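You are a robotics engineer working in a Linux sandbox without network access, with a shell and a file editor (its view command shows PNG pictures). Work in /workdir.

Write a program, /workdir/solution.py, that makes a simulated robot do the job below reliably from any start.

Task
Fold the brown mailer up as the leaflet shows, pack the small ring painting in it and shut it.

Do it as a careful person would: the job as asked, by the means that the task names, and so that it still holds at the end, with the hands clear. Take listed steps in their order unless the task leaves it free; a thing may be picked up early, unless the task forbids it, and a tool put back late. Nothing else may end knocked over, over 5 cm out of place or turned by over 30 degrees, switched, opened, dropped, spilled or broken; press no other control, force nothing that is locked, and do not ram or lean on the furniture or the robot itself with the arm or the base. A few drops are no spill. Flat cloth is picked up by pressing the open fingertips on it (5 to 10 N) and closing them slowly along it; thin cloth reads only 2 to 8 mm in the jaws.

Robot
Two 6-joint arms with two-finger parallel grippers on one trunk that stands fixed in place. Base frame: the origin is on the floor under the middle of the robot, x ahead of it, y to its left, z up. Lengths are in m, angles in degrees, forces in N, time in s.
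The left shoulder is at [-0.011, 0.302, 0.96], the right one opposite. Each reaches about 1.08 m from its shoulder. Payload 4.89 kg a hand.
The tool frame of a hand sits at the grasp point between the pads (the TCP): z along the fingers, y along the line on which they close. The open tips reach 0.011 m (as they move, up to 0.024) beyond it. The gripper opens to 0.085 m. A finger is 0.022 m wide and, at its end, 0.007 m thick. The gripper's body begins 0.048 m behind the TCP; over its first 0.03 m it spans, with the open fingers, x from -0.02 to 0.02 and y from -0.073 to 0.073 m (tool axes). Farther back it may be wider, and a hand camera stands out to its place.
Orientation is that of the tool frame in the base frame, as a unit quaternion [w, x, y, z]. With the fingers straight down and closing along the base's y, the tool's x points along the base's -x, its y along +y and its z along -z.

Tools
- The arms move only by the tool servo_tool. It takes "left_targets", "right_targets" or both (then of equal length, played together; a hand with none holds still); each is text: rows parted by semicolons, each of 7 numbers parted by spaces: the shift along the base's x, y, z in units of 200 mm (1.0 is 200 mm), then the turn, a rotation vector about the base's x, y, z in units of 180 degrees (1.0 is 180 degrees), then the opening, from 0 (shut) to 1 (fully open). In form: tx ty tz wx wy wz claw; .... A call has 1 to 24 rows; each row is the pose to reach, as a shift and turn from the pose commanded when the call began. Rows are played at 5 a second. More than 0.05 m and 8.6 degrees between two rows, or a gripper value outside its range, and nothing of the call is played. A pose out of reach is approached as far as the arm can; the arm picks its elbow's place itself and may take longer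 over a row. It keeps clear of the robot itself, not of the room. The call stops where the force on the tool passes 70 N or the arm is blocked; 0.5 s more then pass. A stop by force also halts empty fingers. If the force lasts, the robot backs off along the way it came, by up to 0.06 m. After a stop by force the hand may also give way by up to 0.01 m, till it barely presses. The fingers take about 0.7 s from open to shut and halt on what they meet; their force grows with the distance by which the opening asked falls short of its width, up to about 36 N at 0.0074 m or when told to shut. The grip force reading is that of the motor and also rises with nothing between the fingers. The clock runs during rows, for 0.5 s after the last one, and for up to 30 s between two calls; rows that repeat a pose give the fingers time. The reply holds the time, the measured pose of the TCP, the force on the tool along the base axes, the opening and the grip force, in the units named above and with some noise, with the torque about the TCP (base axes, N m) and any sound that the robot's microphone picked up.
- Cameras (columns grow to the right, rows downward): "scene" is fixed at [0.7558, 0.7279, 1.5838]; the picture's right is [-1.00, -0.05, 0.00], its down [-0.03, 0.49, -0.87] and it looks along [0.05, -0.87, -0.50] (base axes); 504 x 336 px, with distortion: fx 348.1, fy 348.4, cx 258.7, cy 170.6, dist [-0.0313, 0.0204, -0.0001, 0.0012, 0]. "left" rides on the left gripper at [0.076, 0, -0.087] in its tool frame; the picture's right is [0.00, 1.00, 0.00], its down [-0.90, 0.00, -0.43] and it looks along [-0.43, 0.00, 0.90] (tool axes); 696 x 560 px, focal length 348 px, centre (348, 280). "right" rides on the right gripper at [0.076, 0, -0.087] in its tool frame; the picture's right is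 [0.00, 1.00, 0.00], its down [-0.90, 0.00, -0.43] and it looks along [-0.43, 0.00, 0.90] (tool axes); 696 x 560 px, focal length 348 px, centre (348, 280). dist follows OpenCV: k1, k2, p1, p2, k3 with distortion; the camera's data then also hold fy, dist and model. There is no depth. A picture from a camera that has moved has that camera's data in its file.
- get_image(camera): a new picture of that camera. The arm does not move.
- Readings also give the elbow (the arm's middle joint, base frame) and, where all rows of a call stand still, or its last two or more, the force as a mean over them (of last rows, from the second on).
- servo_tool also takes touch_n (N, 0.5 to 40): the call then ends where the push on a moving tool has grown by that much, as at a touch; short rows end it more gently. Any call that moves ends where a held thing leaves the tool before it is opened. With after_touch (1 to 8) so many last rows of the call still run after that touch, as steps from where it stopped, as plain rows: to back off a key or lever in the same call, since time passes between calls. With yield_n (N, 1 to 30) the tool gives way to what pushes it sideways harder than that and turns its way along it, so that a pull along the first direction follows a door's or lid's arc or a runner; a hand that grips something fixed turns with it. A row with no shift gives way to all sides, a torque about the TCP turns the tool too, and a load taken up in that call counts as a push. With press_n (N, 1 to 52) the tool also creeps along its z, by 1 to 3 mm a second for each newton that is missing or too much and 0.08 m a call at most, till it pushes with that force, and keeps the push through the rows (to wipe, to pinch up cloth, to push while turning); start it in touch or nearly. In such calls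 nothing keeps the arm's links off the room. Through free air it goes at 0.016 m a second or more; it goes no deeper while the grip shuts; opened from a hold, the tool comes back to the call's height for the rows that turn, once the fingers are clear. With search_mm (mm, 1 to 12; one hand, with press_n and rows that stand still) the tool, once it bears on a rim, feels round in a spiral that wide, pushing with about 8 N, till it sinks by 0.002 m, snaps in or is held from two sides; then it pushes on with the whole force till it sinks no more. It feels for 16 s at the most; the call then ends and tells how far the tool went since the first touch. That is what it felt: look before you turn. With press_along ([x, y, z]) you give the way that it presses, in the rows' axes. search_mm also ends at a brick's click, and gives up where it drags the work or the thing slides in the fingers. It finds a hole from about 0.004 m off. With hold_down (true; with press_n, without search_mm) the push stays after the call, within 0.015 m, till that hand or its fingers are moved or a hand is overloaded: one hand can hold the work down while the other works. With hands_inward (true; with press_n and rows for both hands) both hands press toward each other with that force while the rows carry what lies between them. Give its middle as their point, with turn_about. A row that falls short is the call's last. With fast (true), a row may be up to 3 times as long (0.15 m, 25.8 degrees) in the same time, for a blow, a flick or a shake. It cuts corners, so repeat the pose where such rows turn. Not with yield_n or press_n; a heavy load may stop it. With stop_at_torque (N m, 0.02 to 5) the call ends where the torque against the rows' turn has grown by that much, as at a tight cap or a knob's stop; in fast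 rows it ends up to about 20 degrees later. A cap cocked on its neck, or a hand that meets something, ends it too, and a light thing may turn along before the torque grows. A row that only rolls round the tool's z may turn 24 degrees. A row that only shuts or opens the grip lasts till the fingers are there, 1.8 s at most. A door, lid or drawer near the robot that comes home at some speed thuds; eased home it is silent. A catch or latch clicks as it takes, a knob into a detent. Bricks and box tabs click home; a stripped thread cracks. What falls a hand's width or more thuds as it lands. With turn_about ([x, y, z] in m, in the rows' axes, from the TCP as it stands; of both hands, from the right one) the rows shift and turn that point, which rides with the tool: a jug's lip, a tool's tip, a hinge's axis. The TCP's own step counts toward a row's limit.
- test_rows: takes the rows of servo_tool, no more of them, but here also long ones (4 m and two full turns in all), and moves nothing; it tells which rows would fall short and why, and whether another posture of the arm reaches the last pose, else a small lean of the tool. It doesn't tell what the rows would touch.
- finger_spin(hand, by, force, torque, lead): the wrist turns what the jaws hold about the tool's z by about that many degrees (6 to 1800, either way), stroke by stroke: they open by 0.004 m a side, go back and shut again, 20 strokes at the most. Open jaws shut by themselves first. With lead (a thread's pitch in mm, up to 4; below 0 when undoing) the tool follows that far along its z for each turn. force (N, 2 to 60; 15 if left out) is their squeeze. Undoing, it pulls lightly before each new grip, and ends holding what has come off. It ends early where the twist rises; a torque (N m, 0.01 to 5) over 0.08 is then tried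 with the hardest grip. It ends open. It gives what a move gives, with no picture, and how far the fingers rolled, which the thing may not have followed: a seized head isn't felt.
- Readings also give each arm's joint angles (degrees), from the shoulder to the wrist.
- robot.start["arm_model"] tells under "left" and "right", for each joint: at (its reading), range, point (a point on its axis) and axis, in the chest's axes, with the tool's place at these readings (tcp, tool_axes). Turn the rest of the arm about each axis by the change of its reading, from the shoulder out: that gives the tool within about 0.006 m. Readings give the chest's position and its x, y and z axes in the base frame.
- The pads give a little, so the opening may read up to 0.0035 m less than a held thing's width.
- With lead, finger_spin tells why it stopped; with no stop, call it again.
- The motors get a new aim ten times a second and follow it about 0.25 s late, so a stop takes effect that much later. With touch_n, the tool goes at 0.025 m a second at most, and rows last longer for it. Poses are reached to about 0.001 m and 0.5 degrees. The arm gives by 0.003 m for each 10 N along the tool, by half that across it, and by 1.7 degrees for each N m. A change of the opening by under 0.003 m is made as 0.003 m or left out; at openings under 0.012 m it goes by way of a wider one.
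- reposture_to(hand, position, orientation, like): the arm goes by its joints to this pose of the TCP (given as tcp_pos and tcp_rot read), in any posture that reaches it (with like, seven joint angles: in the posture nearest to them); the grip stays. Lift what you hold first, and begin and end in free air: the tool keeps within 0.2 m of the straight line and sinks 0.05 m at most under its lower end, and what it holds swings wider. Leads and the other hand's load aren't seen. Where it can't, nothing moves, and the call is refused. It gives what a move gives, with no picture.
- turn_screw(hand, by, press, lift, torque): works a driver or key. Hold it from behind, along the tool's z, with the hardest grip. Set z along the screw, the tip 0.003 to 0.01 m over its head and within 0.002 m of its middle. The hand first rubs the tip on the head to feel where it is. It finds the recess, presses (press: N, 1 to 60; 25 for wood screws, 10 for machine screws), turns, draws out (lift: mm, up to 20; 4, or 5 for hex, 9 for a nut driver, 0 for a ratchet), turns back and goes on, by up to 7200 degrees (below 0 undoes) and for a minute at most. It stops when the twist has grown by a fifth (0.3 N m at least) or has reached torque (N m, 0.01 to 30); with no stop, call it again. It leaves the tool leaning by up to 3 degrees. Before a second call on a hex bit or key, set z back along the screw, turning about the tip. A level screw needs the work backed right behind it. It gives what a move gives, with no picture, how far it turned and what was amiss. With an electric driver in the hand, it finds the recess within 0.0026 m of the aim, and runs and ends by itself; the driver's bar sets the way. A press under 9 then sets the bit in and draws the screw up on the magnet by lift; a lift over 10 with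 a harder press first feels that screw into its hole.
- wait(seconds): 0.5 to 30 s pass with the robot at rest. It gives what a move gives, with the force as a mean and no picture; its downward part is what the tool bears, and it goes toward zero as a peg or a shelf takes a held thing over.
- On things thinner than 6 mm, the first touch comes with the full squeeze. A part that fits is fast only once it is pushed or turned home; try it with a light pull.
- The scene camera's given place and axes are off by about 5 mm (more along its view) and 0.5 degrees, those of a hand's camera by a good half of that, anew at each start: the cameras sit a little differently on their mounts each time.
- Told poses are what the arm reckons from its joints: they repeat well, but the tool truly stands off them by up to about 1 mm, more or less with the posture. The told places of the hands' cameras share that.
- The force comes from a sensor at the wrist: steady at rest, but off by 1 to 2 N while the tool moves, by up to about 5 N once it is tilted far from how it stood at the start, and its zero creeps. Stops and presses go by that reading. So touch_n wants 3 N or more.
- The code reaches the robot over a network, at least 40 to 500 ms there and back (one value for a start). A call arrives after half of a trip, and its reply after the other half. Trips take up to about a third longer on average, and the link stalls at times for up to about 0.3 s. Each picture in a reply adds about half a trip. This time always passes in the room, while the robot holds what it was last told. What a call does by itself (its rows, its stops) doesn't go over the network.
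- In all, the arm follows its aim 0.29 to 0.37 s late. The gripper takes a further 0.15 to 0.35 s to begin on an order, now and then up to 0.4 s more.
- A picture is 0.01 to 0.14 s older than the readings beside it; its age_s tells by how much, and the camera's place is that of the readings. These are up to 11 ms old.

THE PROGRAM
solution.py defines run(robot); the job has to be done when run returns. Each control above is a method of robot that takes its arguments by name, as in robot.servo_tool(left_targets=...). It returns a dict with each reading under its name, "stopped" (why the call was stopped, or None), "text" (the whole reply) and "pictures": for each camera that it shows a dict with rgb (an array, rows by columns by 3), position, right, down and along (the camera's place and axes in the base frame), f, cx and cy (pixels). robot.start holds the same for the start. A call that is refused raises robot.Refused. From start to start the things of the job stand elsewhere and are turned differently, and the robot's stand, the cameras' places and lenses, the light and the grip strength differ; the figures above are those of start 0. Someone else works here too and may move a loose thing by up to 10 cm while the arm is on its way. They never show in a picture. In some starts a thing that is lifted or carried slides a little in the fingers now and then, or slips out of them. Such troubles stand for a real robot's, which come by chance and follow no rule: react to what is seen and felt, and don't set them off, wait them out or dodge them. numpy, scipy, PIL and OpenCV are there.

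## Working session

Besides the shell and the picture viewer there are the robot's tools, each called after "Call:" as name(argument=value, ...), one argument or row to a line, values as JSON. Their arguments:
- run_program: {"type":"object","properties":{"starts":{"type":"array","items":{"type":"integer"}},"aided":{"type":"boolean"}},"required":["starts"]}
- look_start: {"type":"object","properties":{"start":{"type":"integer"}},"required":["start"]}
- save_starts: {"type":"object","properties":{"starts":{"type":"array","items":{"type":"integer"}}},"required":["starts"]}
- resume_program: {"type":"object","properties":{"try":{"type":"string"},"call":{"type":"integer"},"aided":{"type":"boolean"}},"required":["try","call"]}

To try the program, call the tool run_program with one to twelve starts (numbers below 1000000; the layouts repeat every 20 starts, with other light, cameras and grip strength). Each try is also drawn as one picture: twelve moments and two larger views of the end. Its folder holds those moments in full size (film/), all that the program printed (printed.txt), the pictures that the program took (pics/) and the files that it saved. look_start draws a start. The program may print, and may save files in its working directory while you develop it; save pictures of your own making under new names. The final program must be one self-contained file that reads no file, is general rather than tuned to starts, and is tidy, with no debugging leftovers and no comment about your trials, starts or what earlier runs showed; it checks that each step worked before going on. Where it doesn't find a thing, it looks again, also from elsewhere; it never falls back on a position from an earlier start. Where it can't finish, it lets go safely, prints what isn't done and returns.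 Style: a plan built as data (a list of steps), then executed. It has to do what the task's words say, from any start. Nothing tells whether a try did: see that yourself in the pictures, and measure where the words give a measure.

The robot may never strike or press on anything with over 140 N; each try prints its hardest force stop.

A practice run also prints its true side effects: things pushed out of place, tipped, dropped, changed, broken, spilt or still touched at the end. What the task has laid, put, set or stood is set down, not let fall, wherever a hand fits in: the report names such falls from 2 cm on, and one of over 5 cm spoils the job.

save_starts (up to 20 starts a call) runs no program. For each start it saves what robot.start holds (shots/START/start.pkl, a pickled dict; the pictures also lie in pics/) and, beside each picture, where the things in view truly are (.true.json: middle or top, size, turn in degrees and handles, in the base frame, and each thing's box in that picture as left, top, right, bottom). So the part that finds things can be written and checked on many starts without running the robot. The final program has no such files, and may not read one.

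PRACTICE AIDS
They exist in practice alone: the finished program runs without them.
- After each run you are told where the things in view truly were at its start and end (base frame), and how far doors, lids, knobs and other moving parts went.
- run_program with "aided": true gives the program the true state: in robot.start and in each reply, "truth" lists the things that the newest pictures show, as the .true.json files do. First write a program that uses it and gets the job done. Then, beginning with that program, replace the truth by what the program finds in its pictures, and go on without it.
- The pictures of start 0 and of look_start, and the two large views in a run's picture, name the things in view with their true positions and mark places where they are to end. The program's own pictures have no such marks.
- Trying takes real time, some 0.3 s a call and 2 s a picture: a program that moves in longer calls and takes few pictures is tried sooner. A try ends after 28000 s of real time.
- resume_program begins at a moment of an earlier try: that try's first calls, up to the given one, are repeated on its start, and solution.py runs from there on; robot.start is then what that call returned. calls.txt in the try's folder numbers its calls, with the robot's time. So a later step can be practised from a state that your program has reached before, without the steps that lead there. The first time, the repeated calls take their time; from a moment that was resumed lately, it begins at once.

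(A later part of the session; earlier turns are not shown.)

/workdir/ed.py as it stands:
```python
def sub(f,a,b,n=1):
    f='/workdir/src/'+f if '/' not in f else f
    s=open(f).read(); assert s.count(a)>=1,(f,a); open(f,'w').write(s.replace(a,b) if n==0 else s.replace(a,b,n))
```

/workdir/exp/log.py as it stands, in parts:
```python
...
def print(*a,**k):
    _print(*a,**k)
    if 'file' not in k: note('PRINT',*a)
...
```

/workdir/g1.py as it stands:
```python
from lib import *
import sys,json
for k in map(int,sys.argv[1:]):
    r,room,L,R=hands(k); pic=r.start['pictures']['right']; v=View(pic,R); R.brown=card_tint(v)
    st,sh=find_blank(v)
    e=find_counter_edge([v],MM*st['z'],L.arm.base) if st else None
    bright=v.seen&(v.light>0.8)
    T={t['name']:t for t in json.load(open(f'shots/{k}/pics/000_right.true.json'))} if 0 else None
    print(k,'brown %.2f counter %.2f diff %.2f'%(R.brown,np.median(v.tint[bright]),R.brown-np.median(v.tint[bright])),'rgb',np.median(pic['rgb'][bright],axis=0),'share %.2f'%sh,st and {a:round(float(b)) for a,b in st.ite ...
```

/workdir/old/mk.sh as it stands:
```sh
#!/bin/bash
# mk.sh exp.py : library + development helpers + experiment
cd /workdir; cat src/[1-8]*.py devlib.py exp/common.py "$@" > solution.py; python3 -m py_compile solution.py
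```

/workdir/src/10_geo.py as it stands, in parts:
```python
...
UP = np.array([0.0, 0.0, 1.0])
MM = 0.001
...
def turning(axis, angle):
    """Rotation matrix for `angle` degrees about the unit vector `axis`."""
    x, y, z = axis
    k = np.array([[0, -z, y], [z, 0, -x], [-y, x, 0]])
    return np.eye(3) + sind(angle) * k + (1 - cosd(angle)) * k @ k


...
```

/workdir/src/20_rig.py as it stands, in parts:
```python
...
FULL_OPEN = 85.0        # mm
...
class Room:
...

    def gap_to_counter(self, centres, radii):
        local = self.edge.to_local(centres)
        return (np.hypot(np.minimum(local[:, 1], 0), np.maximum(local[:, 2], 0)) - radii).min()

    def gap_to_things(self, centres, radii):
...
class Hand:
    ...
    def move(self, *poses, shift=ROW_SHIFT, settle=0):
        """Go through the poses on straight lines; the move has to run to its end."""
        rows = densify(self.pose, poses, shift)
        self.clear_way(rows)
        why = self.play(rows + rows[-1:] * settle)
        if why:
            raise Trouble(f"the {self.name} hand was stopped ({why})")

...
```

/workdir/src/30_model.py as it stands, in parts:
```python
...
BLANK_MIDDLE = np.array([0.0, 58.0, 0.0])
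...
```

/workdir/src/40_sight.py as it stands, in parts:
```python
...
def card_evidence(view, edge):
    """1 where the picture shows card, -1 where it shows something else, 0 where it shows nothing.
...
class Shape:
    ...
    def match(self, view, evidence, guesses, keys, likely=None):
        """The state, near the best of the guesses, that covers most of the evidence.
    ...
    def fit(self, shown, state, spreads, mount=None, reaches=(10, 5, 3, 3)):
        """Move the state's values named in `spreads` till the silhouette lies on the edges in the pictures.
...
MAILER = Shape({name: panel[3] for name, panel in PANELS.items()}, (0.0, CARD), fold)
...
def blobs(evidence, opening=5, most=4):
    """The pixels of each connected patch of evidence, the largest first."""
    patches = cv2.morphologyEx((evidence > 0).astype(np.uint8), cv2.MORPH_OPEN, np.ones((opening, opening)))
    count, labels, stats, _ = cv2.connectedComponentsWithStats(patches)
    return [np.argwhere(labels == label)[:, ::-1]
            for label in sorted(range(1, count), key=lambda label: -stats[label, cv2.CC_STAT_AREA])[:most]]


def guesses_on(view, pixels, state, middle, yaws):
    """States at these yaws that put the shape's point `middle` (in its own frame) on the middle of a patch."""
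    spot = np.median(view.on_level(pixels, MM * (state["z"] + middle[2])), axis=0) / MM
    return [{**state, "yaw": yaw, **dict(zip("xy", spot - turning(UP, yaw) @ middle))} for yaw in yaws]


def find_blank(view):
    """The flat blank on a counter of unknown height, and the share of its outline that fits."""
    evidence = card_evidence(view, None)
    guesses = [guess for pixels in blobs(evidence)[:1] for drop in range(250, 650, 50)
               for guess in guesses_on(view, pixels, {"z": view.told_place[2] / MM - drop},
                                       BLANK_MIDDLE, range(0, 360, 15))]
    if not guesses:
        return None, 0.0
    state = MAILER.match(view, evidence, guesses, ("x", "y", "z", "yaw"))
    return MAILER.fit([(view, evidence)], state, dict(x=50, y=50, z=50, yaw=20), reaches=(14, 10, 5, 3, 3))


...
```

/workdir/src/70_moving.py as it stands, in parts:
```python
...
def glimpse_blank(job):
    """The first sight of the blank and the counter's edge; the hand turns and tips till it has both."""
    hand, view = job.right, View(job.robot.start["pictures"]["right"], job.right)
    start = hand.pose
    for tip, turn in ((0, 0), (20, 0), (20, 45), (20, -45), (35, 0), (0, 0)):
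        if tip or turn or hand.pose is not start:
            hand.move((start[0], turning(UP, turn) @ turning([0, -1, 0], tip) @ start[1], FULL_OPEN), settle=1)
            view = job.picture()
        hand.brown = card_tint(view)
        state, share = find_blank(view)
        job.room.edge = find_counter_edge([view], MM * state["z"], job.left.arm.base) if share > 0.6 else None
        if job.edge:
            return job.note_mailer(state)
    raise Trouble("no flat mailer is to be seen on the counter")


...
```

View /workdir/v/p.png

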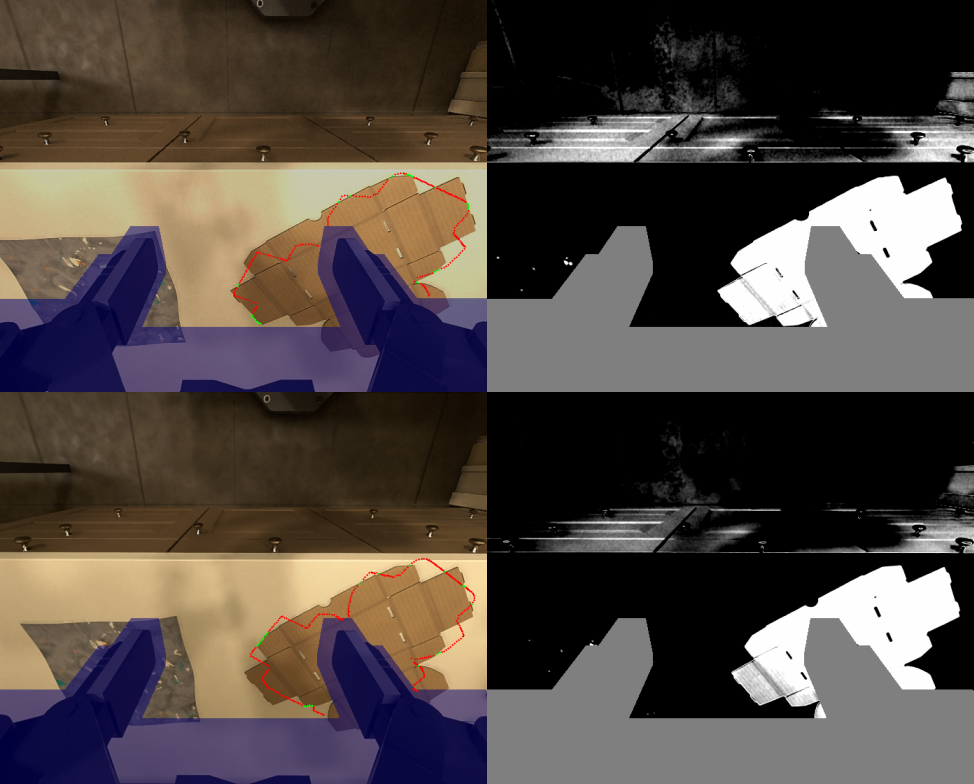

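```bash
cd /workdir; cat > e.py <<'E'
from ed import sub
sub('src/40_sight.py','''    evidence = card_evidence(view, None)
    guesses = [guess for pixels in blobs(evidence)[:1] for drop in range(250, 650, 50)
               for guess in guesses_on(view, pixels, {"z": view.told_place[2] / MM - drop},
                                       BLANK_MIDDLE, range(0, 360, 15))]
    if not guesses:
        return None, 0.0
    state = MAILER.match(view, evidence, guesses, ("x", "y", "z", "yaw"))
    return MAILER.fit([(view, evidence)], state, dict(x=50, y=50, z=50, yaw=20), reaches=(14, 10, 5, 3, 3))
''','''    evidence, fits = card_evidence(view, None), [(None, 0.0)]
    for pixels, sector in itertools.product(blobs(evidence)[:1], range(0, 360, 60)):
        guesses = [guess for drop in range(250, 650, 50)
                   for guess in guesses_on(view, pixels, {"z": view.told_place[2] / MM - drop},
                                           BLANK_MIDDLE, range(sector, sector + 60, 15))]
        state = MAILER.match(view, evidence, guesses, ("x", "y", "z", "yaw"))
        fits.append(MAILER.fit([(view, evidence)], state, dict(x=50, y=50, z=50, yaw=20), reaches=(14, 10, 5, 3, 3)))
    return max(fits, key=lambda fit: fit[1])
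''')
sub('src/70_moving.py','''            hand.move((start[0], turning(UP, turn) @ turning([0, -1, 0], tip) @ start[1], FULL_OPEN), settle=1)
''','''            hand.move((start[0], turning(UP, turn) @ turning([0, -1, 0], tip) @ start[1], FULL_OPEN), settle=1)
''')
sub('src/20_rig.py','''    def gap_to_counter(self, centres, radii):
        local''','''    def gap_to_counter(self, centres, radii):
        if self.edge is None:
            return np.inf
        local''')
E
python3 e.py; time ./py g1.py 49 309; cat src/90_plan.py
```

```text
49 brown 0.80 counter 0.37 diff 0.43 rgb [254. 233. 175.] share 0.90 {'z': 915, 'yaw': 304, 'x': 743, 'y': 0} edge -90.0
309 brown 0.84 counter 0.47 diff 0.37 rgb [195. 167. 121.] share 0.92 {'z': 915, 'yaw': 303, 'x': 742, 'y': 0} edge -90.2


# ---------------------------------------------------------------- checks

def surveyed(job, _):
    return "painting" in job.room.things


def overhanging(job, _):
    job.look()
    return job.height_felt and job.edge.to_local(job.box.to_base(BLANK_MIDDLE))[1] < WORK_DEPTH + 30


def creased(job, folds):
    """The picture shows these panels at about these angles."""
    job.look(folds)
    return all(abs(job.folds.get(name, 0) - angle) < 20 for name, angle in folds.items())


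def locked(job, folds):
    """The wall's tabs have clicked into the floor, and the picture shows the box so."""
    job.look(folds)
    return folds.keys() <= job.locked.keys()


def painting_inside(job, _):
    state = find_packed(job.look(), job.box)
    if state:
        job.note_painting(state)
    return state is not None


def painting_flat(job, _):
    return painting_inside(job, _) and job.painting["lean"] < 45


def lid_down(job, folds):
    """From above a lid that stands ajar looks shut, so the camera also looks across it from behind."""
    if not creased(job, folds):
        return False
    view = job.view_of(job.box.at(0, 0, WALL), job.box.yaw - job.edge.yaw + 135, 380, (42, 54))
    shut, ajar = (MAILER.mask(view, state_of(job.box, {**job.folds, "lid": lid})) for lid in (88, 80))
    strip = ajar > cv2.dilate(shut, np.ones((3, 3), np.uint8))
    return card_evidence(view, job.edge)[strip].sum() <= 0.4 * strip.sum()


# ---------------------------------------------------------------- the plan

# The mailer is brought to the step's `station`; `folds` are the angles that its panels have once the step is done.
Step = namedtuple("Step", "name station action arguments check folds", defaults=({},))

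PLAN = [
    Step("find the mailer and the painting", None, survey, (), surveyed),
    Step("draw the blank to the counter's edge", None, drag_blank, (), overhanging),
    Step("fold the front wall up", folding_station, fold_wall, ("front",), creased, {"front": 82.0}),
    Step("fold the back wall up", folding_station, fold_wall, ("back",), creased, {"back": 80.0}),
    Step("fold the first two ears in", folding_station, fold_ears, (1,), creased, ears(1)),
    Step("fold the other two ears in", turned_station, fold_ears, (-1,), creased, ears(-1)),
    Step("roll the first side wall over and lock it", turned_station, roll_side, (-1,), locked, side_wall(-1)),
    Step("roll the other side wall over and lock it", folding_station, roll_side, (1,), locked, side_wall(1)),
    Step("stand the painting in the box", packing_station, stand_painting, (), painting_inside),
    Step("lay the painting flat", None, lay_painting, (), painting_flat),
    Step("fold one wing of the lid in", closing_station, fold_wing, (1,), creased, {("wing", 1): 84.0}),
    Step("fold the other wing in", closing_station, fold_wing, (-1,), creased, {("wing", -1): 84.0}),
    Step("fold the flap", closing_station, fold_flap, (), creased, {"flap": 55.0}),
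    Step("shut the lid", closing_station, shut_lid, (), lid_down, {"lid": 90.0, "flap": 90.0}),
]
TRIES = 4


def withdraw(job):
    """The hands that are at work set down what they carry, let go and draw back."""
    for hand in (job.left, job.right):
        if hand.busy:
            hand.pose = hand.measured(hand.pose[2])
            if len(hand.load):
                hand.touch(moved(hand.pose, -0.25 * UP), 5)
                hand.load = hand.load[:0]
            hand.grip(min(FULL_OPEN, hand.width + 20))
            hand.play(densify(hand.pose, [backed(hand.pose, 80)]))
            hand.busy = False


def carry_out(job, step):
    """Do the step and see that it worked, trying again if it did not; tell whether it is done."""
    for attempt in range(TRIES):
        job.wary = attempt == 0
        try:
            withdraw(job)
            if attempt and step.check(job, step.folds):
                return True
            if step.station:
                bring(job, step.station(job))
            step.action(job, *step.arguments)
            if step.check(job, step.folds):
                return True
            print(f"{step.name}: it has not worked")
        except (Trouble, job.robot.Refused) as trouble:
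            print(f"{step.name}: {trouble}")
    return False


def run(robot):
    job = Job(robot)
    for number, step in enumerate(PLAN):
        if not carry_out(job, step):
            withdraw(job)
            print("Not done: " + "; ".join(left.name for left in PLAN[number:]))
            return
    print("The mailer is folded, packed and shut.")
real	0m3.677s
user	0m3.833s
sys	0m0.043s
```

Call:
save_starts(
  starts=[1000,1001,1002,1003,1004,1005,1006,1007,1008,1009,1010,1011,1012,1013,1014,1015,1016,1017,1018,1019],
)

```text
shots/1000: start.pkl, pics/000_scene.true.json, pics/000_right.true.json, pics/000_left.true.json
shots/1001: start.pkl, pics/000_scene.true.json, pics/000_right.true.json, pics/000_left.true.json
shots/1002: start.pkl, pics/000_scene.true.json, pics/000_right.true.json, pics/000_left.true.json
shots/1003: start.pkl, pics/000_scene.true.json, pics/000_right.true.json, pics/000_left.true.json
shots/1004: start.pkl, pics/000_scene.true.json, pics/000_right.true.json, pics/000_left.true.json
shots/1005: start.pkl, pics/000_scene.true.json, pics/000_right.true.json, pics/000_left.true.json
shots/1006: start.pkl, pics/000_scene.true.json, pics/000_right.true.json, pics/000_left.true.json
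shots/1007: start.pkl, pics/000_scene.true.json, pics/000_right.true.json, pics/000_left.true.json
shots/1008: start.pkl, pics/000_scene.true.json, pics/000_right.true.json, pics/000_left.true.json
shots/1009: start.pkl, pics/000_scene.true.json, pics/000_right.true.json, pics/000_left.true.json
shots/1010: start.pkl, pics/000_scene.true.json, pics/000_right.true.json, pics/000_left.true.json
shots/1011: start.pkl, pics/000_scene.true.json, pics/000_right.true.json, pics/000_left.true.json
shots/1012: start.pkl, pics/000_scene.true.json, pics/000_right.true.json, pics/000_left.true.json
shots/1013: start.pkl, pics/000_scene.true.json, pics/000_right.true.json, pics/000_left.true.json
shots/1014: start.pkl, pics/000_scene.true.json, pics/000_right.true.json, pics/000_left.true.json
shots/1015: start.pkl, pics/000_scene.true.json, pics/000_right.true.json, pics/000_left.true.json
shots/1016: start.pkl, pics/000_scene.true.json, pics/000_right.true.json, pics/000_left.true.json
shots/1017: start.pkl, pics/000_scene.true.json, pics/000_right.true.json, pics/000_left.true.json
shots/1018: start.pkl, pics/000_scene.true.json, pics/000_right.true.json, pics/000_left.true.json
shots/1019: start.pkl, pics/000_scene.true.json, pics/000_right.true.json, pics/000_left.true.json
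```

Call:
save_starts(
  starts=[1020,1021,1022,1023,1024,1025,1026,1027,1028,1029,1030,1031,1032,1033,1034,1035,1036,1037,1038,1039],
)

```text
shots/1020: start.pkl, pics/000_scene.true.json, pics/000_right.true.json, pics/000_left.true.json
shots/1021: start.pkl, pics/000_scene.true.json, pics/000_right.true.json, pics/000_left.true.json
shots/1022: start.pkl, pics/000_scene.true.json, pics/000_right.true.json, pics/000_left.true.json
shots/1023: start.pkl, pics/000_scene.true.json, pics/000_right.true.json, pics/000_left.true.json
shots/1024: start.pkl, pics/000_scene.true.json, pics/000_right.true.json, pics/000_left.true.json
shots/1025: start.pkl, pics/000_scene.true.json, pics/000_right.true.json, pics/000_left.true.json
shots/1026: start.pkl, pics/000_scene.true.json, pics/000_right.true.json, pics/000_left.true.json
shots/1027: start.pkl, pics/000_scene.true.json, pics/000_right.true.json, pics/000_left.true.json
shots/1028: start.pkl, pics/000_scene.true.json, pics/000_right.true.json, pics/000_left.true.json
shots/1029: start.pkl, pics/000_scene.true.json, pics/000_right.true.json, pics/000_left.true.json
shots/1030: start.pkl, pics/000_scene.true.json, pics/000_right.true.json, pics/000_left.true.json
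shots/1031: start.pkl, pics/000_scene.true.json, pics/000_right.true.json, pics/000_left.true.json
shots/1032: start.pkl, pics/000_scene.true.json, pics/000_right.true.json, pics/000_left.true.json
shots/1033: start.pkl, pics/000_scene.true.json, pics/000_right.true.json, pics/000_left.true.json
shots/1034: start.pkl, pics/000_scene.true.json, pics/000_right.true.json, pics/000_left.true.json
shots/1035: start.pkl, pics/000_scene.true.json, pics/000_right.true.json, pics/000_left.true.json
shots/1036: start.pkl, pics/000_scene.true.json, pics/000_right.true.json, pics/000_left.true.json
shots/1037: start.pkl, pics/000_scene.true.json, pics/000_right.true.json, pics/000_left.true.json
shots/1038: start.pkl, pics/000_scene.true.json, pics/000_right.true.json, pics/000_left.true.json
shots/1039: start.pkl, pics/000_scene.true.json, pics/000_right.true.json, pics/000_left.true.json
```

Call:
save_starts(
  starts=[1040,1041,1042,1043,1044,1045,1046,1047,1048,1049,1050,1051,1052,1053,1054,1055,1056,1057,1058,1059],
)

```text
shots/1040: start.pkl, pics/000_scene.true.json, pics/000_right.true.json, pics/000_left.true.json
shots/1041: start.pkl, pics/000_scene.true.json, pics/000_right.true.json, pics/000_left.true.json
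shots/1042: start.pkl, pics/000_scene.true.json, pics/000_right.true.json, pics/000_left.true.json
shots/1043: start.pkl, pics/000_scene.true.json, pics/000_right.true.json, pics/000_left.true.json
shots/1044: start.pkl, pics/000_scene.true.json, pics/000_right.true.json, pics/000_left.true.json
shots/1045: start.pkl, pics/000_scene.true.json, pics/000_right.true.json, pics/000_left.true.json
shots/1046: start.pkl, pics/000_scene.true.json, pics/000_right.true.json, pics/000_left.true.json
shots/1047: start.pkl, pics/000_scene.true.json, pics/000_right.true.json, pics/000_left.true.json
shots/1048: start.pkl, pics/000_scene.true.json, pics/000_right.true.json, pics/000_left.true.json
shots/1049: start.pkl, pics/000_scene.true.json, pics/000_right.true.json, pics/000_left.true.json
shots/1050: start.pkl, pics/000_scene.true.json, pics/000_right.true.json, pics/000_left.true.json
shots/1051: start.pkl, pics/000_scene.true.json, pics/000_right.true.json, pics/000_left.true.json
shots/1052: start.pkl, pics/000_scene.true.json, pics/000_right.true.json, pics/000_left.true.json
shots/1053: start.pkl, pics/000_scene.true.json, pics/000_right.true.json, pics/000_left.true.json
shots/1054: start.pkl, pics/000_scene.true.json, pics/000_right.true.json, pics/000_left.true.json
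shots/1055: start.pkl, pics/000_scene.true.json, pics/000_right.true.json, pics/000_left.true.json
shots/1056: start.pkl, pics/000_scene.true.json, pics/000_right.true.json, pics/000_left.true.json
shots/1057: start.pkl, pics/000_scene.true.json, pics/000_right.true.json, pics/000_left.true.json
shots/1058: start.pkl, pics/000_scene.true.json, pics/000_right.true.json, pics/000_left.true.json
shots/1059: start.pkl, pics/000_scene.true.json, pics/000_right.true.json, pics/000_left.true.json
```

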